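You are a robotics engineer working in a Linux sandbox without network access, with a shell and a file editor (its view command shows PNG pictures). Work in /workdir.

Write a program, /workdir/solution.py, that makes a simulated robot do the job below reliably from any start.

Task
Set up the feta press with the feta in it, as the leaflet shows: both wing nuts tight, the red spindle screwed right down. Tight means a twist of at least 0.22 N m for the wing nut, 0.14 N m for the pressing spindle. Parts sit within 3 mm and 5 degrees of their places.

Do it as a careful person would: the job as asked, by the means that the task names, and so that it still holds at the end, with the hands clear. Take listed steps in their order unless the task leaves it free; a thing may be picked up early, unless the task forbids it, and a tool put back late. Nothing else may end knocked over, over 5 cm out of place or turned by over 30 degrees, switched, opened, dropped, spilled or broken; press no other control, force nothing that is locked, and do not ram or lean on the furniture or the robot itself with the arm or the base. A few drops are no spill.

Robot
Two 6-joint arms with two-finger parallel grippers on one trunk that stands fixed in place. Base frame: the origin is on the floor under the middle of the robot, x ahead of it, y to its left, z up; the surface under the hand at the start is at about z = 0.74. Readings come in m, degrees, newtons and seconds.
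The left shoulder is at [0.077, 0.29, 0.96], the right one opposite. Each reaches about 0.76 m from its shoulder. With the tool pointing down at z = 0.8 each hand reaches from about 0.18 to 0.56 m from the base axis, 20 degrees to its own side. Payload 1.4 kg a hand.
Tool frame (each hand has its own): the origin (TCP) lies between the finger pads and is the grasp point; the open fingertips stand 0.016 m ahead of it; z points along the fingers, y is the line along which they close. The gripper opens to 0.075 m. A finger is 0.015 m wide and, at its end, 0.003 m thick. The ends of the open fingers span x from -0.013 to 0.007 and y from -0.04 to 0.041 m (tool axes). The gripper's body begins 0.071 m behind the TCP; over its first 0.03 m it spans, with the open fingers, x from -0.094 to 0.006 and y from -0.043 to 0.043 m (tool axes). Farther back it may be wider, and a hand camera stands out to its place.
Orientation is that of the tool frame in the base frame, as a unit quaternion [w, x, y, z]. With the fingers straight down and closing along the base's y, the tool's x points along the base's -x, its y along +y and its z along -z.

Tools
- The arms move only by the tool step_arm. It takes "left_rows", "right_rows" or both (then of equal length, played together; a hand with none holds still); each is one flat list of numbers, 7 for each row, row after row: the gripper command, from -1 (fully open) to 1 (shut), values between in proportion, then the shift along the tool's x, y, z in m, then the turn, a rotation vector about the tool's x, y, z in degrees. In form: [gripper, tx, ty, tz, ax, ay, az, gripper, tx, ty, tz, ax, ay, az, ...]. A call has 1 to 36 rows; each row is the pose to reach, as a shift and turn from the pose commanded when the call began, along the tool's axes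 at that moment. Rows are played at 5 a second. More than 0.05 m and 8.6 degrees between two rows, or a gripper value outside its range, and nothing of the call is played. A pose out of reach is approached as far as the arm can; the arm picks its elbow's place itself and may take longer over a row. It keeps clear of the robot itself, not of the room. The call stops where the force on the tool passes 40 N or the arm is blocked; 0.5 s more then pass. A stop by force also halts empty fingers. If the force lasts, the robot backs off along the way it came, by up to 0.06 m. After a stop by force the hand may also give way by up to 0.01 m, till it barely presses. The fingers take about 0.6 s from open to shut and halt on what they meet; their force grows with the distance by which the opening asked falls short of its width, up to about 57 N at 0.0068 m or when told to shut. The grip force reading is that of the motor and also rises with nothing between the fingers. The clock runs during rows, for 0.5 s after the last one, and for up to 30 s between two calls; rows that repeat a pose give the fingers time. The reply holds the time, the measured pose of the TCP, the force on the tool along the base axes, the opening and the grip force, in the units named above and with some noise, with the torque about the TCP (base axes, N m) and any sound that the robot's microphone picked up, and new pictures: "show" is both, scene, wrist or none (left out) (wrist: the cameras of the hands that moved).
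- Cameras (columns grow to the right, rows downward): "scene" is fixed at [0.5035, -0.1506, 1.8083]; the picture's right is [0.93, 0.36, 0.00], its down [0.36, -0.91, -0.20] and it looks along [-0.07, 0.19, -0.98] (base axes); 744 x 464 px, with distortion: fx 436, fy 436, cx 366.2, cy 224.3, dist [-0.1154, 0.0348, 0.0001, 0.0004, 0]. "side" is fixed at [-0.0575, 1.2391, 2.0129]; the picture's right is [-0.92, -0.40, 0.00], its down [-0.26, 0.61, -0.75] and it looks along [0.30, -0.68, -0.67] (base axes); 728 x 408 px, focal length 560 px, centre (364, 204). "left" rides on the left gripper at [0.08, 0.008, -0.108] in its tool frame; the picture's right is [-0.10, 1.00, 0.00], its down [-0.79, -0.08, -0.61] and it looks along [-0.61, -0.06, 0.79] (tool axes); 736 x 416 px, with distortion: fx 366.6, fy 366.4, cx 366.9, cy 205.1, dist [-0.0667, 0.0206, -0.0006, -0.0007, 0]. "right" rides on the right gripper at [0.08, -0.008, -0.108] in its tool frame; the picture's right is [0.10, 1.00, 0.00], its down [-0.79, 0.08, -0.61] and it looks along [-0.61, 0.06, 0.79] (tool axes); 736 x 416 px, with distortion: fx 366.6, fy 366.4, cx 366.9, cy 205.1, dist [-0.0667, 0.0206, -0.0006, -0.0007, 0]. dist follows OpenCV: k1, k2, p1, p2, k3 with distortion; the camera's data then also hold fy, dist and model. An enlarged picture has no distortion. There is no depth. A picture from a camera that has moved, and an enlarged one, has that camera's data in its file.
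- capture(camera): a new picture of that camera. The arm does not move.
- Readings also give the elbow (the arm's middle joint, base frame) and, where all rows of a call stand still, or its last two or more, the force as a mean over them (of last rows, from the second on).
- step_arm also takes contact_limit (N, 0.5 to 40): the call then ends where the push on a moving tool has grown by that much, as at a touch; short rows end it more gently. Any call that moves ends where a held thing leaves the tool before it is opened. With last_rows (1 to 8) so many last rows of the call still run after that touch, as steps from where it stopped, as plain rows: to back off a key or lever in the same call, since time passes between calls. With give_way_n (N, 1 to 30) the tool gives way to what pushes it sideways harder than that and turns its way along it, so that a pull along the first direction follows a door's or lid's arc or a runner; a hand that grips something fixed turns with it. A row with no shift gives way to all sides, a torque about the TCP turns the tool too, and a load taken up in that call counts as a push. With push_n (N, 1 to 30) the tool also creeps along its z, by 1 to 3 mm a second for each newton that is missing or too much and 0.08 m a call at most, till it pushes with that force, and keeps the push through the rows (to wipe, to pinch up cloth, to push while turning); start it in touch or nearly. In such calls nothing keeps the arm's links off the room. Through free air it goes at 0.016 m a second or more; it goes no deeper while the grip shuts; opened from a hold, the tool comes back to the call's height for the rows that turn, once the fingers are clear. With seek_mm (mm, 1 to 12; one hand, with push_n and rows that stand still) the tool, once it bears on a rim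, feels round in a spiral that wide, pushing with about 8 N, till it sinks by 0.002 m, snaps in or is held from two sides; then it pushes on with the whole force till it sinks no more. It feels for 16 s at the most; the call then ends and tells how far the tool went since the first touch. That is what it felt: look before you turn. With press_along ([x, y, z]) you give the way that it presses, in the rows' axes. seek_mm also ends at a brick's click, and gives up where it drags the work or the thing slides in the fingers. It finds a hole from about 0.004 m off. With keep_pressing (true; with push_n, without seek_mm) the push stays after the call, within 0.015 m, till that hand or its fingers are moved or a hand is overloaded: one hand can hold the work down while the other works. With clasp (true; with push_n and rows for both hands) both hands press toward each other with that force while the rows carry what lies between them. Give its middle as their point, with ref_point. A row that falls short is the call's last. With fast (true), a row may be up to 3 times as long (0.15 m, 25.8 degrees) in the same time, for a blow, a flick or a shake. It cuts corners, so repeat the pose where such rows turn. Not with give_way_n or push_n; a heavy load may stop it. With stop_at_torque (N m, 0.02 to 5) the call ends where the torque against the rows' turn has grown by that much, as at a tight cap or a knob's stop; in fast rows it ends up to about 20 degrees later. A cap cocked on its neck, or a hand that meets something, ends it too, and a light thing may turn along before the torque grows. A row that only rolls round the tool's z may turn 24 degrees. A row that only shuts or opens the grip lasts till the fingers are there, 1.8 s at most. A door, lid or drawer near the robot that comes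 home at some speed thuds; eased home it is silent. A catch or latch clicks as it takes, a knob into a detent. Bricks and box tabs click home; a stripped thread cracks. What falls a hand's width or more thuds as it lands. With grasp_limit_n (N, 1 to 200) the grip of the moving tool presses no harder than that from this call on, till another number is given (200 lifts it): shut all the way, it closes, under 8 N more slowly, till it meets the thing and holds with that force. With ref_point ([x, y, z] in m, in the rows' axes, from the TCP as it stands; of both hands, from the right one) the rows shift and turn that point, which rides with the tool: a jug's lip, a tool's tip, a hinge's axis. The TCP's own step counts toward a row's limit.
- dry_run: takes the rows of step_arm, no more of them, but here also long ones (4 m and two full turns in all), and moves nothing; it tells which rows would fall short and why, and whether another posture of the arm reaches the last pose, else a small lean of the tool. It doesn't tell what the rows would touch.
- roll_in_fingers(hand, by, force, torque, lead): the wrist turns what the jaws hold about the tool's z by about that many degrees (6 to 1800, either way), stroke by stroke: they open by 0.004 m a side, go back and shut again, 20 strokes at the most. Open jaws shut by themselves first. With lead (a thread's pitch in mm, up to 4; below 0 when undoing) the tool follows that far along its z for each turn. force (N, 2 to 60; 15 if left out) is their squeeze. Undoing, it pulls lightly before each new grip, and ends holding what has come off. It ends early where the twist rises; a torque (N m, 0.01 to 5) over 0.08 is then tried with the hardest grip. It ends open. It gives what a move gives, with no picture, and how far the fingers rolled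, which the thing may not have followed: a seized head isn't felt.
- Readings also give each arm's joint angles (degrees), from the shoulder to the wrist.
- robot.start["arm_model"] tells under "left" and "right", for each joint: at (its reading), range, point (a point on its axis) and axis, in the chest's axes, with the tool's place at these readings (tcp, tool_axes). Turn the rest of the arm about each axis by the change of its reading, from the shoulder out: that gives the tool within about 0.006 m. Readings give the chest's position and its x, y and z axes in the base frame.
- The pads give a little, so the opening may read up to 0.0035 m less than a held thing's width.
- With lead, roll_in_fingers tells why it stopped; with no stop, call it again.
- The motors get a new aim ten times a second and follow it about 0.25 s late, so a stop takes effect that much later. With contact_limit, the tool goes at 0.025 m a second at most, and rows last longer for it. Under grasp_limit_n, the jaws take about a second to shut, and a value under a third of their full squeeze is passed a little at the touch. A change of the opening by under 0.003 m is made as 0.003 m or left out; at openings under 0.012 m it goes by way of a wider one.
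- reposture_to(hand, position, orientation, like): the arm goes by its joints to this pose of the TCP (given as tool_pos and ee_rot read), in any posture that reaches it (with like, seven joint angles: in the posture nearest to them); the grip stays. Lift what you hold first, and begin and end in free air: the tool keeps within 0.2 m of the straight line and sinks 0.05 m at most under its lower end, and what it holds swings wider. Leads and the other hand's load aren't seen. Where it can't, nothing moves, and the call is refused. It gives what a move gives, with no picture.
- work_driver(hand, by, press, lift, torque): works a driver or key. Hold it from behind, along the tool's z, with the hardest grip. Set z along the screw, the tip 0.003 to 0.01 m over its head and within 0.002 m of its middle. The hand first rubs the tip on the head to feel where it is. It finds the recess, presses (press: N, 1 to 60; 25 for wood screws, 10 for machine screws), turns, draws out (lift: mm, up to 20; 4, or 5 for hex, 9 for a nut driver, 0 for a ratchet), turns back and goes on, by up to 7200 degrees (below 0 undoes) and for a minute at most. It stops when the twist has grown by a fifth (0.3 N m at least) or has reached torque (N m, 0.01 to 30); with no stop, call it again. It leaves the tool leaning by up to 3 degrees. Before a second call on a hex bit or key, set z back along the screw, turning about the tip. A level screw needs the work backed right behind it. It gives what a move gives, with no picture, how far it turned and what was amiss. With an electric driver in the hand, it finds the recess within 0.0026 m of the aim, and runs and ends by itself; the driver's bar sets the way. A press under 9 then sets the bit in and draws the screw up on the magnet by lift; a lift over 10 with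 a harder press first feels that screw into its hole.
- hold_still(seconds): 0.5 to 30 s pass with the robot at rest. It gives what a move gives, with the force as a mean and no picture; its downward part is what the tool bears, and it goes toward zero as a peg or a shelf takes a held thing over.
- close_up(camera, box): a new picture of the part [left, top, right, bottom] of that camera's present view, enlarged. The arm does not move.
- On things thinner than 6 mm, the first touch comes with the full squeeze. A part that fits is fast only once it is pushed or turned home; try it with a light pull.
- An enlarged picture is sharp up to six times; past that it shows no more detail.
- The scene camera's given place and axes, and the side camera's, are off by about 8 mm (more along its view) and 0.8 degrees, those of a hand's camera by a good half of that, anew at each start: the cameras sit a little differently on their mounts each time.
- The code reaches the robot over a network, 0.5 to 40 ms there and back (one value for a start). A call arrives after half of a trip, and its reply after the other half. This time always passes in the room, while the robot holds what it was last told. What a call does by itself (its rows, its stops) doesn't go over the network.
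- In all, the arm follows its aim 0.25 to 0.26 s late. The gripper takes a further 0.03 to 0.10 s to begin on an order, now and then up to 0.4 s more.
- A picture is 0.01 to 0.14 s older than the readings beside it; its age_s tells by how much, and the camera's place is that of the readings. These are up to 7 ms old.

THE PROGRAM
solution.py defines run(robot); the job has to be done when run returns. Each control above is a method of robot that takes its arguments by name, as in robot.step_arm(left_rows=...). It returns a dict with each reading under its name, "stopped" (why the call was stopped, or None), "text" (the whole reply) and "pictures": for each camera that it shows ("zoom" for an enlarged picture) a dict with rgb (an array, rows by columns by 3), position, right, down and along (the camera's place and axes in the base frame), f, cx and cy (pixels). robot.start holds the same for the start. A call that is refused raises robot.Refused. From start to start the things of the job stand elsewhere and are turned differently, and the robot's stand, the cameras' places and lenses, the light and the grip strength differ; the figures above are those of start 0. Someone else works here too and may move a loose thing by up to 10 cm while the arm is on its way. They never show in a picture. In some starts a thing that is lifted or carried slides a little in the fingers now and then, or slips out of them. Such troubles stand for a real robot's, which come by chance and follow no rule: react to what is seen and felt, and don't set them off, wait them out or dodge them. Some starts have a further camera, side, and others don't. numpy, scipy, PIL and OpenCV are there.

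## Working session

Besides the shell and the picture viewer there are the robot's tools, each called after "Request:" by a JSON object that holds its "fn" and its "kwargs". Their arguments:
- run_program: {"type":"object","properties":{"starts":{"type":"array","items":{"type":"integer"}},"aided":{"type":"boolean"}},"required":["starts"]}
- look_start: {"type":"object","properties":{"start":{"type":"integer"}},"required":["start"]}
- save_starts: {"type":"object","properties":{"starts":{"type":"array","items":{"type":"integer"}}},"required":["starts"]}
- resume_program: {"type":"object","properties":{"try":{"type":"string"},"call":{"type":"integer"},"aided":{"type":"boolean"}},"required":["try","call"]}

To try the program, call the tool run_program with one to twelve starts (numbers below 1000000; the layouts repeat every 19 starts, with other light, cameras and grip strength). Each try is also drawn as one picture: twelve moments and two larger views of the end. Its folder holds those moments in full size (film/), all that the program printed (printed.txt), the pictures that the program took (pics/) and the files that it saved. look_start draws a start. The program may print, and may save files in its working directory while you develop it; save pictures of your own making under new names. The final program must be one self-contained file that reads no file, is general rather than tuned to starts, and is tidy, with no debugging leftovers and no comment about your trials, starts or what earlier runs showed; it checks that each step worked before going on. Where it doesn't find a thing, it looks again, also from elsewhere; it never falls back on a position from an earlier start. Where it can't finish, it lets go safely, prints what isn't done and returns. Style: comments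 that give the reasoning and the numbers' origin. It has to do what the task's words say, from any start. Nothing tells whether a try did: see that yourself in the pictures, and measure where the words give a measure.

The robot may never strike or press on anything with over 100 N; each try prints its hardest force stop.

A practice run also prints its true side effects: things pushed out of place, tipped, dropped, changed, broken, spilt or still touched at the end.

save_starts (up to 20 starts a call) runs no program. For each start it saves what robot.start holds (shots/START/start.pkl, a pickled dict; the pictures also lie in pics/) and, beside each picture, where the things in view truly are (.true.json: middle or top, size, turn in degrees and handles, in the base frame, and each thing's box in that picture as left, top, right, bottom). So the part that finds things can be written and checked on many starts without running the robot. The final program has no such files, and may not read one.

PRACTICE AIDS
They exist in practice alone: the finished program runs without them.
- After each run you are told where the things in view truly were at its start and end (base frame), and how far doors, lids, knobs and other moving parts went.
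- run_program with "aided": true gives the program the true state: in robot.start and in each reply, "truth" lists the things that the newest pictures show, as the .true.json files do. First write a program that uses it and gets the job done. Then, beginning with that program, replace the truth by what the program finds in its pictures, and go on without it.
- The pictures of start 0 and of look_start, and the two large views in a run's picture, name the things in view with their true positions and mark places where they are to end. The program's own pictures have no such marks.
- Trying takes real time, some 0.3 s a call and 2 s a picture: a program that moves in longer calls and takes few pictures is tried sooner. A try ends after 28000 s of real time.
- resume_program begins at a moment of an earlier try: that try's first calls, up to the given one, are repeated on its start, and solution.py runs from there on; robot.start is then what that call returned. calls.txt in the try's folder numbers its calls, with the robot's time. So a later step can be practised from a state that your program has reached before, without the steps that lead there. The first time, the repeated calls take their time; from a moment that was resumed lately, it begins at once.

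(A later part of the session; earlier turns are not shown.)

```bash
cd /workdir; cat dev/src/p60*.py; cat dev/dv.py
```

```text
# --------------------------------------------------------------------------------------
# Room for the gripper: a map of heights, widened by three margins
# --------------------------------------------------------------------------------------
MARGINS = np.array([1.5, 4.5, 9]) * MM  # for fingertips, fingers and everything farther back


def probes_of(shape, spacing):
    """Points that leave no wider gap on the surface, so that no rod can pass between them."""
    points = np.vstack([shape.points, shape.cloud])
    kept, away = [], np.full(len(points), np.inf)
    while away.max() > spacing:
        kept.append(away.argmax())
        away = np.minimum(away, np.linalg.norm(points - points[kept[-1]], axis=1))
    return points[kept]


FINGER_PROBES, PALM_PROBES = np.vstack([FINGERS[1].points[FINGERS[1].points[:, 2] > 0], probes_of(FINGERS[1], 7.5 * MM)]), probes_of(PALM, 11 * MM)
PROBES = np.vstack([FINGER_PROBES, FINGER_PROBES * [1, -1, 1], PALM_PROBES]).astype("f4")
PROBE_SIDE = np.repeat([1, -1, 0], [len(FINGER_PROBES), len(FINGER_PROBES), len(PALM_PROBES)]).astype("f4")
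PROBE_LEVEL = np.digitize(-PROBES[:, 2], [5 * MM, 35 * MM])
# The robot's own shoulder beam, arm bases and mast.
TRUNK = Shape([(block((-76, 168), (-440, 440), (810, 852)), "black"), (cylinder(50, 850, 1500), "black")] +
              [(cylinder(65, 850, 1000, (60, y)), "black") for y in (-300, 300)], step=200)


class Relief:
    CORNER, CELL, CELLS = np.array([-0.05, -0.7]), 1.5 * MM, (700, 1000)

    def __init__(self, world, without=()):
        self.height = np.full(self.CELLS, TABLE, "f4")
        self.add(TRUNK, np.eye(4))
        for thing in world.things:
            if thing not in without and not isinstance(thing.parent, Arm):
                self.add(thing.shape, thing.T)
        discs = [cv2.getStructuringElement(cv2.MORPH_ELLIPSE, (2 * round(m / self.CELL) + 1,) * 2) for m in MARGINS]
        self.widened = np.array([cv2.dilate(self.height, disc) + m for disc, m in zip(discs, MARGINS)], "f4")

    def add(self, shape, T):
        for corners, planes in zip(shape.corners, shape.planes):
            corners, normals = apply(T, corners), planes[:, :3] @ T[:3, :3].T
            cells = (corners[:, :2] - self.CORNER) / self.CELL
            low, high = np.clip([cells.min(0), cells.max(0) + 2], 0, self.CELLS).astype(int)
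            if (high > low).all():
                inside = np.zeros(high - low, "u1")
                cv2.fillConvexPoly(inside, cv2.convexHull(np.round((cells - low)[:, ::-1] * 16).astype("i4")), 1, shift=4)
                x, y = (self.CORNER[k] + self.CELL * np.arange(low[k], high[k]) for k in (0, 1))
                top = np.full(high - low, corners[:, 2].max())
                for n, d in zip(normals, planes[:, 3] - normals @ T[:3, 3]):
                    if n[2] > 0.3:
                        top = np.minimum(top, -(d + n[0] * x[:, None] + n[1] * y) / n[2])
                part = self.height[low[0]:high[0], low[1]:high[1]]
                part[:] = np.where(inside, np.maximum(part, top), part)

    def cells(self, points):
        at = np.clip(((points[..., :2] - self.CORNER.astype("f4")) / self.CELL + 0.5).astype("i4"), 0, np.array(self.CELLS, "i4") - 1)
        return at[..., 0] * self.CELLS[1] + at[..., 1]

    def tops(self, points):
        """The greatest height within 4.5 mm of each point."""
        return self.widened[1].take(self.cells(points)) - MARGINS[1]

    def lack(self, points, level):
        """How far the points (last axis but one) would have to rise to be clear; below zero they are."""
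        return (self.widened.take(self.cells(points) + level * self.height.size) - points[..., 2]).max(-1)

    def gripper_lack(self, tools, widths, level=PROBE_LEVEL):
        tools = tools.astype("f4")
        points = PROBES @ tools[:, :3, :3].transpose(0, 2, 1) + tools[:, None, :3, 3]
        points += (np.reshape(widths, (-1, 1)).astype("f4") / 2 * PROBE_SIDE)[..., None] * tools[:, None, :3, 1]
        return self.lack(points, level)


# --------------------------------------------------------------------------------------
# Grasps
# --------------------------------------------------------------------------------------
def around(step=15):
    return [rot(Z, a) @ X for a in range(0, 180, step)]


# For each kind: middle of the pinch (mm), closing axis, width (mm), how far the tips go past it (mm), cost.
PINCHES = {
    "base": [((x, 0, 45), axis, 8, 6, 0) for x in (-88, 88) for axis in around()],
    "tray": [((x, y, 12), Y, 2.6, 6, abs(x) / 50) for x in (-22, 0, 22) for y in (-46, 46)] +
            [((x, y, 12), X, 2.6, 6, 0.6 + abs(y) / 50) for x in (-68.6, 68.6) for y in (-24, 0, 24)],
    "drain": [((x, y, z), X, 7.9, 6, abs(y) / 20 + (z > 18) * 0.4) for x in (-60.5, 60.5) for y in (-5, 0, 5) for z in (17, 21)] +
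             [((x, 0, 20), Y, 28, 6, 0) for x in (-60, 60)],
    "mould": [((0, 0, 44), Y, 66, 8, 0)] + [((0, y, 46), Y, 3.5, 8, 0.4) for y in (-31.2, 31.2)] +
             [((x, y, 46), X, 3.5, 8, 0.8 + abs(y) / 50) for x in (-53.7, 53.7) for y in (-14, 0, 14)],
    "feta": [((x, 0, 33), Y, 55, 5, abs(x) / 5) for x in (-22, 0, 22)],  # off its middle only if it is stuck aslant
    "plate": [((0, 0, 23), axis, 25.8, 6, 0) for axis in around()],
    "tube": [((0, 0, 75), axis, 17.8, 7, 0) for axis in around()] + [((0, 0, z), X, 17.8, 2.5, 0.5) for z in (75, 55)],
    # Squeezed across its diagonal, the bar can be reached by a leaning tool, though it sits less firmly.
    # The lower fingertip then comes within 1 mm of the board, unless the pinch is shallower.
    "bar": [((x, 0, 9), rot(X, a) @ Y, 32 * np.cos(a * DEG) + 13.8 * np.sin(abs(a) * DEG), 6 + abs(a) / 8, abs(x) / 40 + abs(a) / 14)
            for x in (-28, -14, 0, 14, 28) for a in (-32, -24, -12, 0, 12, 24, 32)] +
           [((x, 0, 9), rot(X, a) @ Y, 34.8, 6.5, abs(x) / 40 + 3.5) for x in (-14, 0, 14) for a in (-24, 24)],
    # By its wing tips (aslant if it has rolled onto one of them), or by its hub.
    "nut": [((0, 0, 16.5), rot(Z, a) @ X, 41.6 - abs(a) / 18, 4, 0.2 + abs(a) / 40) for a in (-18, 0, 18)] + [((0, 0, 8), Y, 17, 5, 0)],
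    "spindle": [((0, 0, 56), axis, 42.3, 7, 0) for axis in around(60) @ rot(Z, 30)] +
               [((0, 0, 56), axis, 47, 7, 0.4) for axis in around(60)] + [((0, 0, 31), axis, 10.8, 7, 0.3) for axis in around(30)],
}
SQUEEZE = {"feta": 7, "base": 20, "tray": 30, "mould": 30, "tube": 30}  # N, for what is soft, thin or only guided; else all there is
WIDE, NARROW = 14 * MM, 7 * MM  # by how much the jaws stand open beyond the pinch
BACK_OFF, LIFT, HOVER = 40 * MM, 26 * MM, 7 * MM  # LIFT clears the pegs, cradles and holder
REGRIP = 1.5  # the cost of putting a thing down on the way; leaning the tool by 50 degrees costs 1


def opened(width, by):
    """Under 12 mm the jaws would go by way of a wider opening."""
    return np.clip(width + by, 12.5 * MM, OPEN)


def clears(tool, opening, cloud, margin):
    """Whether the fingers keep the margin from all points, and the palm 5 mm."""
    return all(part.depth(apply(inv(where), cloud)).max() < -(5 * MM if part is PALM else margin) for part, where in gripper(tool, min(opening, OPEN)))


@functools.cache
def grasps_of(kind):
    """Tool poses in a thing's frame, each pinch from all sides and either way round; their widths and costs."""
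    rows, cloud = [], SHAPES[kind].cloud
    for at, axis, width, past, cost in PINCHES[kind]:
        for y, lean in itertools.product((axis, -np.asarray(axis)), np.arange(-105, 106, 7.5 if kind == "nut" else 15)):
            z = rot(y, lean) @ unit(-Z + y * y[2])
            T = pose(np.array(at) * MM + (past - 16) * MM * z, np.c_[np.cross(y, z), y, z])
            if all(clears(T, width * MM + by, cloud, 0.8 * MM) for by in (NARROW / 2, WIDE)):
                rows.append((T, width * MM, cost))
    return [np.array(column) for column in zip(*rows)]


def moved(tools, up=0.0, back=0.0):
    tools = tools.copy()
    tools[..., :3, 3] -= back * tools[..., :3, 2]
    tools[..., 2, 3] += up
    return tools


def strain(arm, tools, rise):
    """The cost of working at these tool poses, of backing off from them and of rising by rise. A camera
    that looks far from straight down sees little of what lies under the fingers."""
    room = np.min([leeway(arm.aims(T)) for T in (tools, moved(tools, up=rise), moved(tools, back=BACK_OFF))], 0)
    lean, gaze = (np.arccos(np.clip(-tools[..., 2, :3] @ way, -1, 1)) / DEG for way in (Z, arm.camera.local[:3, 2]))
    return np.where(room > 0, np.maximum(1 - room / 12, 0) ** 2 * 1.5 + (lean / 50) ** 2 + (np.maximum(gaze - 45, 0) / 35) ** 2, np.inf)


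def way_in(relief, tools, openings):
    """By how much the gripper would have to rise to come clear along its own axis to each pose."""
    return np.max([relief.gripper_lack(moved(tools, back=back), openings) for back in (0, BACK_OFF / 2, BACK_OFF)], 0)


def take_costs(arm, relief, tools, widths, costs):
    """Adds to the costs that of taking hold at each tool pose."""
    costs = costs + strain(arm, tools, LIFT)
    k = np.flatnonzero(np.isfinite(costs))
    for by, allowed, extra in [(WIDE, 0, 0.7), (NARROW, 0, 2), (NARROW, MARGINS[0], np.inf)]:
        k = k[way_in(relief, tools[k], opened(widths[k], by)) > allowed]
        costs[k] += extra
    return costs


def put_costs(arm, relief, tools, widths, costs, seat, spare=MARGINS[0]):
    """Adds to the costs that of letting go at each tool pose, or as far above it as the seat allows."""
    arrivals = [leeway(arm.aims(leant(arm.hand, moved(tools, up=seat.clear), lean))) > 0 for lean in (0, 8, 16)]
    costs = costs + strain(arm, tools, seat.entry + 2 * HOVER) + np.select(arrivals, [0, 0.3, 1], np.inf)
    k = np.flatnonzero(np.isfinite(costs))
    lack = way_in(relief, tools[k], opened(widths[k], NARROW)).clip(0)
    costs[k] += np.where(lack <= seat.fall + spare, lack / 0.02 + 2 * (lack > seat.fall), np.inf)
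    return costs


class Seat:
    """Where a thing is to be let go on another (None: in the room). entry: how far above that it meets
    what guides it; fall: from how far above that it may be let go if the fingers lack room; within:
    how far off to the side it may end; suits: adds costs for the grasps that won't do; ends: where it
    comes to rest, if it is let go tipped."""

    def __init__(self, on, local, entry=0.0, fall=0.0, within=np.inf, suits=None, ends=None):
        self.on, self.local, self.entry, self.fall, self.within, self.suits = on, local, entry, fall, within, suits
        self.ends = local if ends is None else ends

    @property
    def T(self):
        return self.local if self.on is None else self.on.T @ self.local

    @property
    def clear(self):
        """How high above the seat a load arrives: on the press, over its rods, in case it has been moved."""
        return max(self.entry + 25 * MM, TABLE + ROD_TOP + 12 * MM - self.T[2, 3] if self.on else 0)


def free_seats(world, relief, thing, near, count):
    """Level places on and between the boards where a thing can be put down for a new grip; more of them
    near the points near, and turned as it is now. A nut rights itself from a tip of up to 44 degrees."""
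    rng, shape, kind = np.random.default_rng(), thing.shape, thing.kind
    boards = np.array([board.T[:2, 3] for board in world.all("green board", "white board")] or [near[0][:2]])
    low, high = boards.min(0) - (0.17, 0.12), boards.max(0) + (0.17, 0.12)
    low[0] = max(low[0], world.edge + 0.03)
    ways = [(rest, 0) for rest, _ in RESTS[kind][:1]] + [(UPRIGHT, tip) for tip in ([-24, -12, 12, 24] if kind == "nut" else [])]
    seats = []
    for _ in range(40 * count):
        at = near[rng.integers(len(near))][:2] + rng.normal(size=2) * rng.uniform(0.04, 0.2)
        (rest, tip), turn = ways[rng.integers(len(ways))], rot(Z, yaw_of(thing.T) + rng.choice([20, 180]) * rng.normal())
        points = np.r_[at, 0] + (shape.cloud - shape.middle) @ (turn @ rest).T
        heights = relief.height.take(relief.cells(np.vstack([points + 10 * MM * way for way in (X, -X, Y, -Y)])))
        if np.ptp(heights) < 2 * MM and heights[0] < TABLE + 1.5 * BOARD and ((points[:, :2] > low) & (points[:, :2] < high)).all():
            rests = pose(np.r_[at, heights.mean() - points[:, 2].min()] - turn @ rest @ shape.middle, turn @ rest)
            edge = pose(-np.sign(tip) * HUB * Y)
            frail = kind in ("feta", "tube") or (kind == "nut" and rest is UPRIGHT)  # would dent or topple
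            fall = 2 if frail else 15 if kind == "bar" else 8  # mm; a slanting finger ends 12 mm below the bar
            seats.append(Seat(None, rests @ edge @ pose(R=rot(X, tip)) @ inv(edge), fall=fall * MM, ends=rests))
            if len(seats) == count:
                break
    return seats


def next_leg(world, thing, seats, known=()):
    """The arm, grasp and seat of the first leg of the best way to bring a thing to one of the seats.
    Where one grip can't do it well, the way leads over one or two places on the table, new or known."""
    arms, (grasps, widths, own) = list(world.arms.values()), grasps_of(thing.kind)
    relief, holder = Relief(world, [thing]), thing.parent if thing.parent in arms else None
    for tried in thing.tried:  # what has failed once may well fail again
        own = own + 0.6 * (np.linalg.norm((grasps - tried)[:, :3, 2:] * [1, 30], axis=(1, 2)) < 0.4) * (np.abs(grasps[:, :3, 1] @ tried[:3, 1]) > 0.93)
    if holder:
        grasps, widths, own = np.vstack([grasps, [inv(thing.local)]]), np.r_[widths, holder.width], np.r_[own, np.inf]

    def taking(T, among):
        return np.array([take_costs(arm, relief, T @ grasps, widths, np.where(ok, own, np.inf)) for arm, ok in zip(arms, among)])

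    def putting(seat, among):
        return np.array([put_costs(arm, relief, seat.T @ grasps, widths, np.where(ok, 0.0, np.inf) + (seat.suits(arm, seat, grasps) if seat.suits else 0), seat)
                         for arm, ok in zip(arms, among)])

    every = np.ones((2, len(grasps)), bool)
    first, last = taking(thing.T, every & (not holder)), np.array([putting(seat, every) for seat in seats])
    if holder:
        first[arms.index(holder), -1] = 0
    totals, stops = first + last, list(seats)
    for twice in (False, True):
        if totals.min() < (2 * REGRIP + 5 if twice else REGRIP + 1.5):
            break
        places = free_seats(world, relief, thing, [thing.T[:3, 3], seats[0].T[:3, 3]], 300) + list(known)
        if not places:
            break
        down = np.array([putting(place, twice | np.isfinite(first)) for place in places]) + REGRIP
        up = np.array([taking(place.ends, twice | np.isfinite(last).any(0)) for place in places])
        onward = (up + last.min(0)).min((1, 2))
        if twice:
            onward = (up + (down + onward[:, None, None]).min(0)).min((1, 2))
        totals, stops = np.concatenate([totals, first + down + onward[:, None, None]]), stops + places
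    if not np.isfinite(totals.min()):
        return None
    stop, arm, k = np.unravel_index(totals.argmin(), totals.shape)
    return arms[arm], grasps[k], widths[k], stops[stop]
"""Development wrapper: logging, truth, checkpoints."""
import sys,os,time,pickle,glob,traceback,functools
import lib
from lib import *
np.set_printoptions(suppress=True,linewidth=220,precision=1)
KIND={'press base':'base','drip tray':'tray','drain plate':'drain','cheese mould':'mould','feta block':'feta','pressing plate':'plate','spacer tube':'tube','cross bar':'bar','wing nut':'nut','pressing spindle':'spindle','green prep board':'green board','white prep board':'white board'}
S=dict(n=0,t=0,f=None,pic=0,depth=0)
def log(*a):
    if S['f'] is None: S['f']=open('log.txt','w',buffering=1)
    print('%4d %6.1f'%(S['n'],S['t'])+' '*S['depth'],*a,file=S['f'])
def mm(d): return np.r_[d[:3]/MM,d[3:]/DEG]
def overlay(w,pic,cam,name,things=None,scale=1):
    im=pic.rgb[:,:,::-1].copy()
    for t in things or w.things:
        if t.shape is None or (things is None and t.kind in('cradle','peg')): continue
        s=Sight(pic,cam.T,t.shape,t.T,w.blockers(t,cam))
        if len(s.edge):
            for u in s.pixels: cv2.circle(im,(int(u[0]*16),int(u[1]*16)),12,(255,0,255),-1,cv2.LINE_AA,4)
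    os.makedirs('ov',exist_ok=True); cv2.imwrite('ov/'+name+'.jpg',cv2.resize(im,None,fx=scale,fy=scale,interpolation=cv2.INTER_AREA))
def patch(cls,name):
    def deco(f):
        old=getattr(cls,name)
        @functools.wraps(old)
        def new(*a,**k): return f(old,*a,**k)
        setattr(cls,name,new)
    return deco
@patch(Rig,'call')
def _(old,s,control,**a):
    S['n']+=1; before={x.hand:x.read for x in s.arms}
    try: r=old(s,control,**a)
    except Exception as e:
        log('REFUSED',control,e); raise
    S['t']=r.get('time_s',S['t']); S['last']=r
    if 'truth' in r and r['truth']: S['truth']=r['truth']
    if control not in('capture','close_up'):
        with open('moves.pkl','ab') as f: pickle.dump((S['n'],control,a,before,{k:v for k,v in r.items() if k not in('pictures','truth')}),f)
        hs=[h for h in HANDS if h+'_rows' in a] or [a.get('hand','left')]
        for h in hs:
            arm=s.world.arms[h]; o={k:v for k,v in a.items() if not k.endswith('rows')}
            log(control[:4],h[0],len(a.get(h+'_rows',[]))//7,o or '','p',arm.T[:3,3]/MM,'q',arm.q.round().astype(int),'w%.1f g%.0f'%(arm.width/MM,arm.squeeze),'F',r.get(h+'_mean force',r[h+'_wrist_force']),'M',r[h+'_torque'],('STOP '+str(r['stopped']).replace('the force on the tool changed by as much as was asked','touch')[:110]) if r['stopped'] else '')
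        extra=[l for l in r['text'].split('\n') if not l.startswith(('time_s','left_','right_','chest','truth','left joints allow','right joints allow','stopped in row')) and l.strip()]
        if extra: log('   text:',' | '.join(extra)[:500])
    return r
FITS=[]
@patch(Fit,'__init__')
def _(old,s,*a,**k):
    old(s,*a,**k); FITS.append(s); del FITS[:-5]
@patch(Rig,'measure')
def _(old,s,thing,picture,camera,*slacks,**kw):
    FITS.clear(); w=s.world; T0=inv(camera.T)@thing.T; L0=thing.T; r=old(s,thing,picture,camera,*slacks,**kw)
    if r is not None:
        d=gap(L0,thing.T if False else camera.T@T0); d=gap(camera.T@T0,thing.T); c=np.sqrt(np.diag(w.doubt(thing,camera)))
        log('  see',thing.kind,camera.kind,'f%d'%picture.f[0],r,' '.join('[%.2f %.2f n%d]'%(f.support,f.tint,len(f.sight.edge)) for f in FITS),'d',mm(d),'sd',mm(c))
        if S.get('ov',1) and (slacks or r is False) and camera.kind!='scene': overlay(w,picture,camera,'%04d_%s'%(S['n'],thing.kind.replace(' ','')),[thing])
    elif slacks: log('  see',thing.kind,'out of sight')
    return r
@patch(Rig,'steer')
def _(old,s,arm,T,within=MM):
    old(s,arm,T,within); log('  steer miss',mm(gap(T,arm.T)))
@patch(Rig,'route')
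def _(old,s,arm,goal):
    t=time.process_time(); r=old(s,arm,goal); log('  route rows',len(r),'cpu %.1f'%(time.process_time()-t)); return r
def trace(cls,*names):
    for name in names:
        def f(old,s,*a,name=name,**k):
            log('>>',name,*[getattr(x,'kind',None) or getattr(x,'hand','') for x in a]); S['depth']+=1
            try: return old(s,*a,**k)
            except Trouble as e:
                log('!!',name,e); raise
            finally: S['depth']-=1
        patch(cls,name)(f)
trace(Hands,'take','hover','insert','release','shed','set_down','line_up'); trace(Surveyor,'calibrate','survey','search'); trace(Job,'find_again')
@patch(lib,'next_leg')
def _(old,world,thing,seats,known=()):
    t=time.process_time(); r=old(world,thing,seats,known)
    if r: log('leg',thing.kind,r[0].hand,'grasp',r[1][:3,3]/MM,'z',r[1][:3,2].round(2).tolist(),'y',r[1][:3,1].round(2).tolist(),'direct' if r[3] in seats else 'via %s'%(r[3].T[:3,3]/MM),'cpu %.1f'%(time.process_time()-t))
    return r
def compare(w,truth):
    out=[]
    for t in w.things:
        c=apply(t.T,t.shape.middle); e=[c-o['centre'] for o in truth if KIND.get(o['name'])==t.kind]
        if e: out.append('%s %s'%(t.kind,(min(e,key=np.linalg.norm)/MM).round().astype(int)))
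    return ' '.join(out)
def save(rig,name):
    r=rig.robot; rig.robot=None; pickle.dump((rig,S['n']),open('ck_%s.pkl'%name,'wb')); rig.robot=r; log('CHECKPOINT',name,'after call',S['n'])
def resume(robot):
    """the checkpoint whose time and readings match robot.start"""
    if robot.start['time_s']==0: return None,None
    k=os.getcwd().split('start')[-1]; best=None
    for f in sorted(glob.glob('/workdir/runs/*_start%s/ck_*.pkl'%k),reverse=True):
        try: rig,n=pickle.load(open(f,'rb'))
        except Exception: continue
        e=max(np.linalg.norm(a.read[:3,3]-robot.start[a.hand+'_tool_pos']) for a in rig.arms)+abs(getattr(rig,'_t',0)-robot.start['time_s'])*1e-4
        if best is None or e<best[0]-1e-7: best=e,rig,n,f
    e,rig,n,f=best
    for t in rig.world.members:
        if getattr(t,'kind',None) in SHAPES: t.shape=SHAPES[t.kind]
        if not hasattr(t,'tried'): t.tried=[]
    rig.robot=robot; S['n']=n; log('resumed',f,e); return rig,f.split('ck_')[-1][:-4]
_save=save
def save(rig,name): rig._t=S['t']; _save(rig,name)
trace(Job,'stack','recover','centre_mould')
def report(R):
    w=R.world; b=w.base
    return ' '.join('%s%s'%(t.kind[:3],np.r_[t.local[:3,3]/MM,wrap(yaw_of(t.local),180)].round(1).tolist()) for t in w.things if t.parent is b)
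trace(Fitter,'start_thread','screw_down')
@patch(Fitter,'stroke')
def _(old,s,arm,thing,side,**k):
    q=arm.q[5]; r=old(s,arm,thing,side,**k); log('### stroke roll %.0f..%.0f lean %.0f z %.1f'%(q,arm.q[5],angle_between(arm.T[:3,2],-Z),thing.local[2,3]/MM),r); return r
trace(Hauler,'drag'); trace(Job,'find_on_press'); trace(Surveyor,'take_stock')
@patch(lib,'plan_drag')
def _(old,world):
    r=old(world); log('plan_drag',r[0].hand,'grasp',r[1][:3,3]/MM,'z',r[1][:3,2].round(2).tolist(),'from',world.base.T[:2,3]/MM,'%.0f'%yaw_of(world.base.T),'to',r[3][-1][:2,3]/MM,'%.0f'%yaw_of(r[3][-1]),'stretch %.3f'%stretch(*flat(r[3][-1]))); return r
@patch(Job,'persist')
def _(old,s,step,*a,**k):
    name=step.__name__
    if name=='mount' and not S.get('first'): save(s,'%s%s'%(a[0].kind,a[1] or ''))
    S['first']=False
    if name=='mount' and S.get('until')==a[0].kind: raise Trouble('(until)')
    return old(s,step,*a,**k)
@patch(Job,'recover')
def _(old,s,trouble,again):
    S.setdefault('troubles',[]).append('%d:%s'%(S['n'],str(trouble).replace('the ','')[:42])); log('TROUBLE',trouble); return old(s,trouble,again)
@patch(Hands,'check_aim')
def _(old,s,arm,seat):
    old(s,arm,seat); log('  aim',mm(gap(seat.T,arm.held.T)),'stray %.1f'%(stray(arm.held,seat.T)/MM),'infingers',mm(gap(getattr(arm,'_g',arm.held.local),arm.held.local)))
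@patch(Hands,'take')
def _(old,s,arm,thing,grasp,width,**k):
    arm._g=inv(grasp); old(s,arm,thing,grasp,width,**k); log('  taken',mm(gap(arm._g,thing.local)))
def true_stack():
    ts=S.get('truth') or []; b=[o for o in ts if o['name']=='press base']
    if not b: return ''
    b=b[0]; R=rot(Z,-b['yaw'])
    return ' '.join('%s%s%+.0f'%(KIND[o['name']][:3],(R@(np.array(o['centre'])-[*b['centre'][:2],TABLE])/MM).round(1).tolist(),wrap(o['yaw']-b['yaw'],180)) for o in ts if o['name'] in KIND and o is not b and np.hypot(*(np.array(o['centre'])-b['centre'])[:2])<0.1)
@patch(Hands,'release')
def _(old,s,arm,seat):
    old(s,arm,seat)
    if seat.on: log('EST',report(s)); log('TRU',true_stack())
@patch(Surveyor,'survey')
def _(old,s):
    r=old(s); log('FOUND',' '.join('%s%s'%(t.kind,(apply(t.T,t.shape.middle)/MM).round().astype(int).tolist()) for t in s.world.things)); return r
def main(robot,until=None):
    R,name=resume(robot); S['until']=until; t0=time.time()
    try:
        if R is None: R=Job(robot); R.prepare()
        else: S['first']=True
        R.assemble(); print('DONE',end=' ')
    except Trouble as e: print('GAVE UP',R.undone[0],e); log('GAVE UP',e)
    except Exception as e: print('CRASH',repr(e)); log(traceback.format_exc()[-1500:])
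    try: R.persist(R.stand_clear,tries=3)
    except Exception as e: print('CLEAR',repr(e)); log(traceback.format_exc()[-1500:])
    log('END',report(R)); import resource; print('real %.0f cpu %.0f rss %d'%(time.time()-t0,time.process_time(),resource.getrusage(0).ru_maxrss/1024),S.get('troubles',''))
```

```bash
cd /workdir; cat dev/src/p50*.py; sed -n 95,289p dev/src/p40*.py
```

```text
# --------------------------------------------------------------------------------------
# Finding things anywhere on the table
# --------------------------------------------------------------------------------------
UPRIGHT, ON_SIDE, UPSIDE_DOWN = np.eye(3), rot(X, 90), rot(X, 180)
# How a thing may rest, likeliest first, each with the turn about the vertical after which it looks the same (0: any).
RESTS = {kind: [(UPRIGHT, 180)] for kind in SHAPES} | {
    "nut": [(ON_SIDE, 360), (UPRIGHT, 180)], "spindle": [(ON_SIDE, 360), (UPRIGHT, 60), (UPSIDE_DOWN, 60)],
    "tube": [(UPRIGHT, 0), (ON_SIDE.T, 180)], "holder": [(UPRIGHT, 0)]}
# The least share of its edges, and of its surface in its colour, for a fit to count as the thing.
CONVINCING = {"tray": (0.55, 0.0), "feta": (0.52, 0.6), "nut": (0.55, 0.45), "spindle": (0.42, 0.65),
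              "holder": (0.58, 0.55), "white board": (0.3, 0.7), "leaflet": (0.3, 0.4)}
WORKPLACE = 0.15, 0.76, -0.5, 0.72  # x and y of all that the arms can reach on the table


def level(T, kind):
    """T, set straight into the nearest way of resting."""
    rest = max((rest for rest, _ in RESTS[kind]), key=lambda rest: rest[2] @ T[2, :3])
    R = Rotation.align_vectors([Z], [T[:3, :3] @ rest[2]])[0].as_matrix() @ T[:3, :3]
    return pose(apply(T, SHAPES[kind].middle) - R @ SHAPES[kind].middle, R)


def convincing(kind, fit, extra=0.0, colour=2.0):
    """Shadows and reflections take a thing's colour away; clearer edges make up for that, at the rate colour."""
    support, tint = CONVINCING.get(kind, (0.5, 0.55))
    return fit.support - colour * max(tint - fit.tint, 0) >= support + extra


def fluke(fit):
    """How much clearer a fit has to be if much of the thing would be hidden: the few edges left may fit by chance."""
    return 2 * max(0.7 - fit.sight.share, 0) ** 2


def mosaic(shots):
    """Enlarged pictures of one camera, joined into one."""
    tiles = [Picture(shot) for shot in shots]
    f = tiles[0].f[0]
    corners = np.array([(np.array([0 * t.size, t.size]) - t.centre) * f / t.f for t in tiles])
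    low = np.floor(corners.min((0, 1)))
    width, height = np.ceil(corners.max((0, 1)) - low).astype(int)
    total, weight = np.zeros((height, width, 3), "f4"), np.zeros((height, width), "f4")
    for t in tiles:
        M = np.c_[np.diag(f / t.f), -t.centre * f / t.f - low]
        fade = np.outer(*[np.minimum(np.arange(n), np.arange(n)[::-1]).clip(0, 40) for n in t.size[::-1]]).astype("f4")
        total += cv2.warpAffine(t.rgb * fade[..., None], M, (width, height))
        weight += cv2.warpAffine(fade, M, (width, height))
    total[weight == 0], weight[weight == 0] = 150, 1  # grey where no tile reaches
    total /= weight[..., None]
    return Picture(dict(shots[0], rgb=total.astype("u1"), cx=0.5 - low[0], cy=0.5 - low[1]))


def find_edge(picture, C, before):
    """x of the table's front edge: the nearest line along y, short of x = before, that is darker on its near side."""
    xs, ys = np.arange(0.1, before, MM), np.arange(-0.35, 0.6, 4 * MM)
    points = np.stack(np.broadcast_arrays(xs[:, None], ys, TABLE), -1)
    grey = cv2.remap(picture.fine, picture.project(apply(inv(C), points)).astype("f4"), None, cv2.INTER_LINEAR).mean(2)
    rise = cv2.dilate(grey[4:] - grey[:-4], np.ones((7, 1)))  # the camera's error may slant the line
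    clear = np.clip(rise / 15, 0, 1).mean(1)
    found = np.flatnonzero(clear > max(0.75, clear.max() - 0.1))
    return xs[found[-1]] - 3 * MM if len(found) else None


def scan(world, picture, camera, kind, area, rests=None, tops=None, doubt=0):
    """Fits of the kind, best first, with their middle in the area (x from, x to, y from, y to). They rest on
    the table or a board; or else, within the doubt, at the heights that the function tops gives for places."""
    shape, C = SHAPES[kind], camera.T
    middle = np.array([np.mean(area[:2]), np.mean(area[2:]), TABLE])
    far = np.linalg.norm(C[:3, 3] - middle)
    stride = 2 ** int(np.clip(np.round(np.log2(min(shape.radius / 9, 7 * MM) * picture.f[0] / far)), 1, 4))
    step = stride * far / picture.f[0]
    places = np.stack(np.broadcast_arrays(np.arange(*area[:2], step)[:, None], np.arange(*area[2:], step), TABLE), -1).reshape(-1, 3)
    if kind not in ON_TABLE:
        places[:, 2] = tops(places) if tops else world.ground(places) + CRADLED * (kind == "bar")
    places = places[picture.shows(apply(inv(C), places))]
    if shape.colour not in PALE:  # only near its colour, of which no more than a thin rim may show
        u = np.round(picture.project(apply(inv(C), places + min(shape.middle[2], 0.02) * Z)) / 2).astype(int)
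        near = np.ones((int(min(shape.radius, 0.04) / step) * stride + 1,) * 2)
        tint = cv2.dilate(cv2.erode(picture.tint(shape.colour, 2), np.ones((2, 2))), near)
        places = places[tint[np.clip(u[:, 1], 0, len(tint) - 1), np.clip(u[:, 0], 0, tint.shape[1] - 1)] > 0.5]
    for other in [] if tops else world.things:
        if other.kind not in FLAT + ("holder",) and kind not in FLAT + ("holder",):
            at, corners = apply(inv(other.T), places), other.shape.points
            free = (np.abs(at - other.shape.middle) > np.ptp(corners, axis=0) / 2 + np.abs(other.T[2, :3]) * 0.03).any(1)
            if other.kind == "leaflet":  # its print would fit anything
                free &= ~other.shape.hides(apply(inv(other.T), C[:3, 3]), at + 0.02 * Z, 0)
            places = places[free]
    tiles = np.floor(places[:, :2] / (0.25 * far))
    trials = []
    for rest, period in rests or RESTS[kind]:
        laid = shape.points @ rest.T
        foot = np.r_[(laid.max(0) + laid.min(0))[:2] / 2, laid[:, 2].min()]
        turn = 2 * step / np.linalg.norm((laid - foot)[:, :2], axis=1).max() / DEG
        yaws = np.arange(-30, 30, turn) if kind == "leaflet" else np.linspace(0, period, int(period / turn) + 1, endpoint=False)
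        for tile, yaw in itertools.product(np.unique(tiles, axis=0), yaws):
            here = places[(tiles == tile).all(1)]
            T = pose(here.mean(0), rot(Z, yaw)) @ pose(-foot, rest)
            sight = Sight(picture, C, shape, T)
            if len(sight.edge) >= 20:
                nudges = np.c_[here - here.mean(0), 0 * here]
                nudges = nudges[np.argsort(-sight.rate(nudges, stride, 30))[:40]]
                trials += [(score, nudge(T, d)) for score, d in zip(sight.rate(nudges, stride), nudges)]
    trials.sort(key=lambda trial: -trial[0])
    chosen, fits = [], []
    for score, T in trials[:3000]:
        if len(chosen) == 10 or score < 0.6 * trials[0][0]:
            break
        if all(np.linalg.norm(apply(T, shape.middle) - apply(A, shape.middle)) > 3 * step or np.trace(A[:3, :3].T @ T[:3, :3]) < 2.6 for A in chosen):
            chosen.append(T)
    blockers = world.blockers(None, camera)
    for T in chosen:
        T, doubt = (T, doubt) if tops else world.settle(kind, T)
        cov = spread((step / MM, step / MM, 1), (1, 1, step / shape.radius / DEG)) + 2 * doubt
        fits.append(Fit(picture, C, shape, T, cov, blockers))
    return sorted(fits, key=lambda fit: fluke(fit) - fit.score)
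        self.kind, self.shape, self.local, self.parent = kind, SHAPES.get(kind), local, parent
        self.index, self.tried = world.grow(cov, self), []  # tried: the grasps on it that haven't ended well

    @property
    def T(self):
        return self.local if self.parent is None else self.parent.T @ self.local

    def slopes(self, n):
        """How the filter's n unknowns move this thing."""
        J = np.zeros((6, n)) if self.parent is None else self.parent.slopes(n)
        J[:, self.index] = about(-self.T[:3, 3]) @ turned(np.eye(3) if self.parent is None else self.parent.T[:3, :3])
        return J

    def correct(self, d):
        self.local = nudge(self.local, d)


class Arm:
    """The true tool pose is the read one with: an offset in each joint, a sag of each joint by its
    torque, a shift of the whole arm, a small rest that is new in each posture, and the play in the
    swing joint's gears, by which it lags behind its motor."""
    REST = np.r_[np.full(3, 0.7 * MM), np.full(3, 0.25 * DEG), 0.05 * DEG]
    PLAY = 0.12  # degrees to either side, as the hand's camera shows after moves to and fro

    def __init__(self, world, hand, reply):
        self.hand, self.world, self.parent = hand, world, None
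        self.grip, self.held, self.pinch, self.asked = -1.0, None, 0.0, None  # pinch: the opening with which it took hold
        self.errors, self.lag = np.r_[np.zeros(6), np.array([0, 0, 0, 0.4, 0, 0]) * DEG, np.zeros(10)], 0.0
        sigmas = np.r_[np.array([1, 1, 1, 3, 2, 3, 0, 0.2, 0.2, 0.4, 0.4, 0.2]) * DEG, [0.008] * 3, self.REST]
        self.index = world.grow(np.diag(sigmas ** 2), self)
        self.read = None
        self.note(reply)
        self.camera = Thing(world, hand, inv(self.read) @ Picture(reply["pictures"][hand]).told, spread(4.5, 0.35), self)

    def note(self, reply):
        w, x, y, z = reply[self.hand + "_ee_rot"]
        read = pose(reply[self.hand + "_tool_pos"], Rotation.from_quat([x, y, z, w]).as_matrix())
        q = joints(self.hand, read)
        if self.read is not None:
            moved, swung = gap(self.read, read), q[0] - self.q[0]
            self.lag = np.clip(self.lag - swung, -self.PLAY, self.PLAY)
            keep = np.exp(-np.r_[[np.linalg.norm(moved[:3]) / 0.2 + np.linalg.norm(moved[3:]) / (60 * DEG)] * 6, abs(swung) / self.PLAY])
            rest, P = self.index[15:], self.world.P
            self.errors[15:] *= keep
            P[rest] *= keep[:, None]
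            P[:, rest] *= keep
            P[rest, rest] += (1 - keep ** 2) * self.REST ** 2
        self.read, self.q = read, q
        self.width, self.squeeze = reply[self.hand + "_gripper_width"], reply[self.hand + "_gripper_force"]
        self.force = np.array(reply.get(self.hand + "_mean force", reply[self.hand + "_wrist_force"]))
        self.correct(0)

    def bent(self, q):
        """By how many degrees the joints truly stand past these readings."""
        bent = (self.errors[:6] + self.errors[6:12] * weight_torques(*forward(self.hand, q))) / DEG
        bent[0] += self.lag + self.errors[21] / DEG
        return bent

    def true(self, q):
        return nudge(shifted(forward(self.hand, q + self.bent(q))[0], self.errors[12:15]), self.errors[15:21])

    def aim(self, T):
        """The joint readings at which the tool truly is at T. A swing of under 0.04 degrees (0.3 mm) isn't
        worth crossing the play for."""
        q = joints(self.hand, shifted(nudge(T, -self.errors[15:21]), -self.errors[12:15]))
        q = q - self.bent(q - self.bent(q))
        swing = q[0] - self.q[0]
        q[0] += self.lag + np.sign(swing) * self.PLAY if abs(swing) > 0.04 else -swing
        return q

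    def aims(self, tools):
        """The same to a degree, for many poses at once."""
        return joints(self.hand, tools - np.pad(self.errors[12:15, None], ((0, 1), (3, 0)))) - self.bent(np.array([0, 30, 70, 65, 0, 0]))

    def correct(self, d):
        self.errors = self.errors + d
        self.T = self.true(self.q)

    def slopes(self, n):
        T, points, axes = forward(self.hand, self.q + self.bent(self.q))
        turns = np.c_[np.cross(points + self.errors[12:15], axes), axes].T
        J = np.zeros((6, n))
        J[:, self.index] = np.c_[turns, turns * weight_torques(T, points, axes), np.eye(6)[:, :3], about(-self.T[:3, 3]), turns[:, 0]]
        return J


class World:
    FLOOR = spread(0.1, 0.08)  # what one fit is good for at best, given the shapes' own errors

    def __init__(self, start):
        self.P, self.members = np.zeros((0, 0)), []
        self.arms = {hand: Arm(self, hand, start) for hand in HANDS}
        self.scene = Thing(self, "scene", Picture(start["pictures"]["scene"]).told, spread((7, 7, 12), 0.6))
        self.things, self.base = [], None
        self.edge = 0.15  # x of the table's front edge; it can't be nearer than the robot's own beam

    def grow(self, cov, member):
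        n = len(self.P)
        self.P = np.pad(self.P, (0, len(cov)))
        self.P[n:, n:] = cov
        self.members.append(member)
        return np.arange(n, len(self.P))

    def add(self, kind, T, cov):
        self.things.append(Thing(self, kind, T, cov))
        return self.things[-1]

    def all(self, *kinds):
        return [t for t in self.things if t.kind in kinds]

    def group(self, thing):
        """The thing and what rides on it."""
        return [thing] + [t for t in self.things if t.parent is thing]

    def loosen(self, thing, cov):
        """The thing may have moved on its parent by this much (in the room's axes)."""
        R = turned(np.eye(3) if thing.parent is None else thing.parent.T[:3, :3])
        self.P[np.ix_(thing.index, thing.index)] += R.T @ cov @ R

    def reset(self, thing, T, cov, parent=None):
        """Forgets where the thing was."""
        self.P[thing.index] = self.P[:, thing.index] = 0
        thing.parent, thing.local = parent, T if parent is None else inv(parent.T) @ T
        self.loosen(thing, cov)

    def attach(self, thing, parent, cov):
        """From now on the thing moves with this parent."""
        n, T, before = len(self.P), thing.T, thing.slopes(len(self.P))
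        thing.parent, thing.local = parent, T if parent is None else inv(parent.T) @ T
        after = thing.slopes(n)
        own = after[:, thing.index].copy()
        after[:, thing.index] = 0
        F = np.eye(n)
        F[thing.index] = np.linalg.solve(own, before - after)
        self.P = F @ self.P @ F.T
        self.loosen(thing, cov)

    def relative(self, thing, other):
        """How the unknowns nudge the thing as seen from the other (or from the room)."""
        n = len(self.P)
        return about(thing.T[:3, 3]) @ (thing.slopes(n) - (0 if other is None else other.slopes(n)))

    def doubt(self, thing, other=None):
        J = self.relative(thing, other)
        return J @ self.P @ J.T + spread(0.05, 0.05)

    def learn(self, J, info, pull):
        """Takes in a measurement of J @ unknowns, given as its information and information vector."""
        gain = self.P @ J.T @ np.linalg.inv(np.eye(len(J)) + info @ J @ self.P @ J.T)
        d = gain @ pull
        self.P = self.P - gain @ info @ J @ self.P
        self.P = (self.P + self.P.T) / 2
        for member in self.members:
            member.correct(d[member.index])

    def accept(self, thing, camera, fit):
        damp = np.linalg.inv(np.eye(6) + fit.info @ self.FLOOR)
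        self.learn(self.relative(thing, camera), damp @ fit.info, damp @ fit.pull)

    def tie(self, thing, other, T, cov):
        """Takes in that the thing, as seen from the other, is at T."""
        info = np.linalg.inv(cov)
        self.learn(self.relative(thing, other), info, info @ gap(thing.T, T))

    def blockers(self, thing, camera):
        found = [(t.shape, t.T, 0.7 * MM) for t in self.things if t is not thing and t.kind not in FLAT]
        for arm in self.arms.values():
            own = arm is camera.parent
            found += [(RAIL if own and s is PALM else s, T, (0.7 if own else 4) * MM) for s, T in gripper(arm.T, arm.width)]
        return found

    def ground(self, points):
        """The height of the table or board under each point."""
        height = np.full(points.shape[:-1], TABLE)
        for board in self.all("green board", "white board"):
            height[(np.abs(apply(inv(board.T), points)[..., :2]) < board.shape.points.max(0)[:2]).all(-1)] = TABLE + BOARD
        return height

    def settle(self, kind, T):
        """The pose, let down and tipped as it would come to rest, and by how much that is in doubt: much
        where a board's edge or the bar's cradles decide it."""
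        shape = SHAPES[kind]
        if kind in ON_TABLE:
            return shifted(T, (TABLE - T[2, 3]) * Z), spread(0, 0)
        if kind == "bar":
            return shifted(T, (self.ground(T[None, :3, 3])[0] + CRADLED - T[2, 3]) * Z), spread((0, 0, 5), (1.5, 1.5, 0))
        middle, arms = apply(T, shape.middle), (shape.cloud - shape.middle) @ T[:3, :3].T
        arms = arms[arms[:, 2] < arms[:, 2].min() + 4 * MM]
        ground = self.ground(middle + arms)
        tips = np.array(list(itertools.product(np.arange(-20, 21, 2), repeat=2)) if np.ptp(ground) else [(0, 0)]) * DEG
        heights = (ground - arms[:, 2] * np.cos(np.linalg.norm(tips, axis=1))[:, None] - np.sin(tips) @ (arms[:, [1, 0]] * [1, -1]).T).max(1)
        best = np.argmin(heights + 1e-3 * np.linalg.norm(tips, axis=1))
        R = Rotation.from_rotvec(np.r_[tips[best], 0]).as_matrix() @ T[:3, :3]
        doubtful = tips[best].any() or np.ptp(self.ground(middle + ring(8 * MM, 0, n=4)))
        return pose(np.r_[middle[:2], heights[best]] - R @ shape.middle, R), spread((0, 0, 1.5), (3, 3, 0)) * bool(doubtful)
```

```bash
cd /workdir; cat /tmp/th.py; python3 /tmp/th.py spindle | cut -c1-220 | tail -45
```

```text
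import re,glob,sys
kind=sys.argv[1]
for r in sorted(glob.glob('/workdir/runs/03[578]_*')):
    L=open(r+'/log.txt').read().split('\n'); on=False; out=''; aim=''; seek=0;n=0
    for l in L:
        if '>> start_thread' in l: 
            on=kind in l; n=0; seek=0
            if out: print(r[-11:],out); out=''
        if not on: continue
        if ' aim ' in l: aim=re.sub(' +',' ',re.search(r'aim +\[([^]]*)\]',l).group(1)).strip().split(' ')[:3]
        if 'seek_mm' in l: seek+=1
        m=re.search(r'### stroke roll (\S+)\.\.(\S+) lean (\d+) z (\S+)',l)
        if m:
            n+=1
            if n==1: out+='aim %s seek%d lean %s '%(','.join(aim),seek,m.group(3))
            if n<=4: out+='| %d° z%s '%(float(m.group(2))-float(m.group(1)),m.group(4))
    if out: print(r[-11:],out)
035_start57 aim -0.3,-1.,-3.8 seek1 lean 33 | 96° z120.2 | 190° z116.6 | 173° z113.9 | 167° z111.8 
035_start58 aim 1.,-0.6,-4.2 seek0 lean 31 | 90° z120.1 | 198° z117.6 | 175° z115.7 | 175° z113.5 
035_start60 aim -2.7,-2.6,-3.7 seek1 lean 49 | 188° z118.9 | 167° z115.0 | 168° z113.4 | 174° z111.4 
035_start63 aim 0.7,-0.5,-3.6 seek1 lean 48 | 77° z121.3 | 191° z117.0 | 168° z115.1 | 168° z112.6 
035_start67 aim -3.7,0.1,-3.9 seek0 lean 59 | 174° z120.6 | 178° z117.5 | 166° z115.7 | 165° z113.3 
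035_start71 aim -1.5,-0.7,-4.1 seek1 lean 67 | 202° z118.8 | 176° z116.0 | 171° z114.2 | 178° z110.5 
035_start74 aim 0.7,-2.2,-3.6 seek0 lean 32 | 144° z118.6 | 60° z117.9 | 60° z117.9 | 60° z117.1 
037_start78 aim -0.8,0.3,-4.7 seek0 lean 60 | 195° z117.9 | 178° z115.9 | 171° z114.9 | 165° z112.8 
037_start80 aim 0.3,0.,-4.5 seek0 lean 62 | 200° z118.6 | 183° z116.8 | 190° z114.4 | 189° z112.0 
037_start83 aim -2.1,-0.4,-4.4 seek0 lean 60 | 202° z118.6 | 178° z115.6 | 167° z113.9 | 166° z111.7 
037_start84 aim 0.2,2.,-2.2 seek0 lean 60 | 205° z122.7 | 177° z118.0 | 165° z116.1 | 166° z113.9 
037_start85 aim 1.3,1.,-3. seek0 lean 61 | 108° z121.6 | 178° z117.7 | 168° z115.1 | 190° z113.3 
037_start87 aim 0.9,0.3,-4.4 seek0 lean 60 | 170° z119.0 | 190° z116.7 | 184° z114.3 | 173° z112.2 
037_start89 aim -1.9,-0.6,-3.9 seek0 lean 59 | 173° z118.7 | 179° z116.6 | 172° z114.9 | 167° z113.1 
037_start90 aim 0.2,-0.5,-4.5 seek0 lean 61 | 105° z120.6 | 189° z116.8 | 190° z114.9 | 190° z112.9 
037_start92 aim -1.1,-1.2,-3.8 seek0 lean 46 | 188° z118.9 | 189° z115.8 | 188° z114.4 | 171° z112.3 
38_start100 aim 1.7,-3.4,-1.9 seek1 lean 36 | 126° z119.0 | 183° z116.6 | 166° z114.1 | 166° z112.4 
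38_start101 aim 0.6,-4.5,-1.7 seek1 lean 48 | 98° z120.8 | 184° z117.2 | 168° z114.6 | 173° z112.7 
38_start105 aim -1.6,1.7,-2.4 seek0 lean 63 | 148° z122.9 
38_start107 aim 0.7,0.5,-3.8 seek0 lean 45 | 185° z117.9 | 189° z116.4 | 188° z115.0 | 177° z111.6 
38_start110 aim -2.,-1.3,-3.2 seek1 lean 48 | 190° z119.1 | 189° z116.5 | 179° z114.6 | 167° z112.5 
038_start94 aim 3.4,0.1,-1.7 seek1 lean 66 | 187° z122.5 
038_start94 aim -2.5,0.3,-3.2 seek4 lean 62 | 184° z119.5 | 191° z116.9 | 168° z115.7 | 167° z113.4 
038_start95 aim 1.5,-2.7,-2.6 seek0 lean 46 | 124° z120.5 | 185° z115.9 | 167° z114.4 | 165° z113.8 
038_start96 aim -0.1,-2.9,-3.1 seek1 lean 34 | 89° z119.9 | 199° z116.7 | 175° z114.5 | 175° z112.6 
038_start98 aim -2.3,-1.6,-4.1 seek1 lean 51 | 191° z118.3 | 167° z116.1 | 167° z114.3 | 166° z112.5 
```

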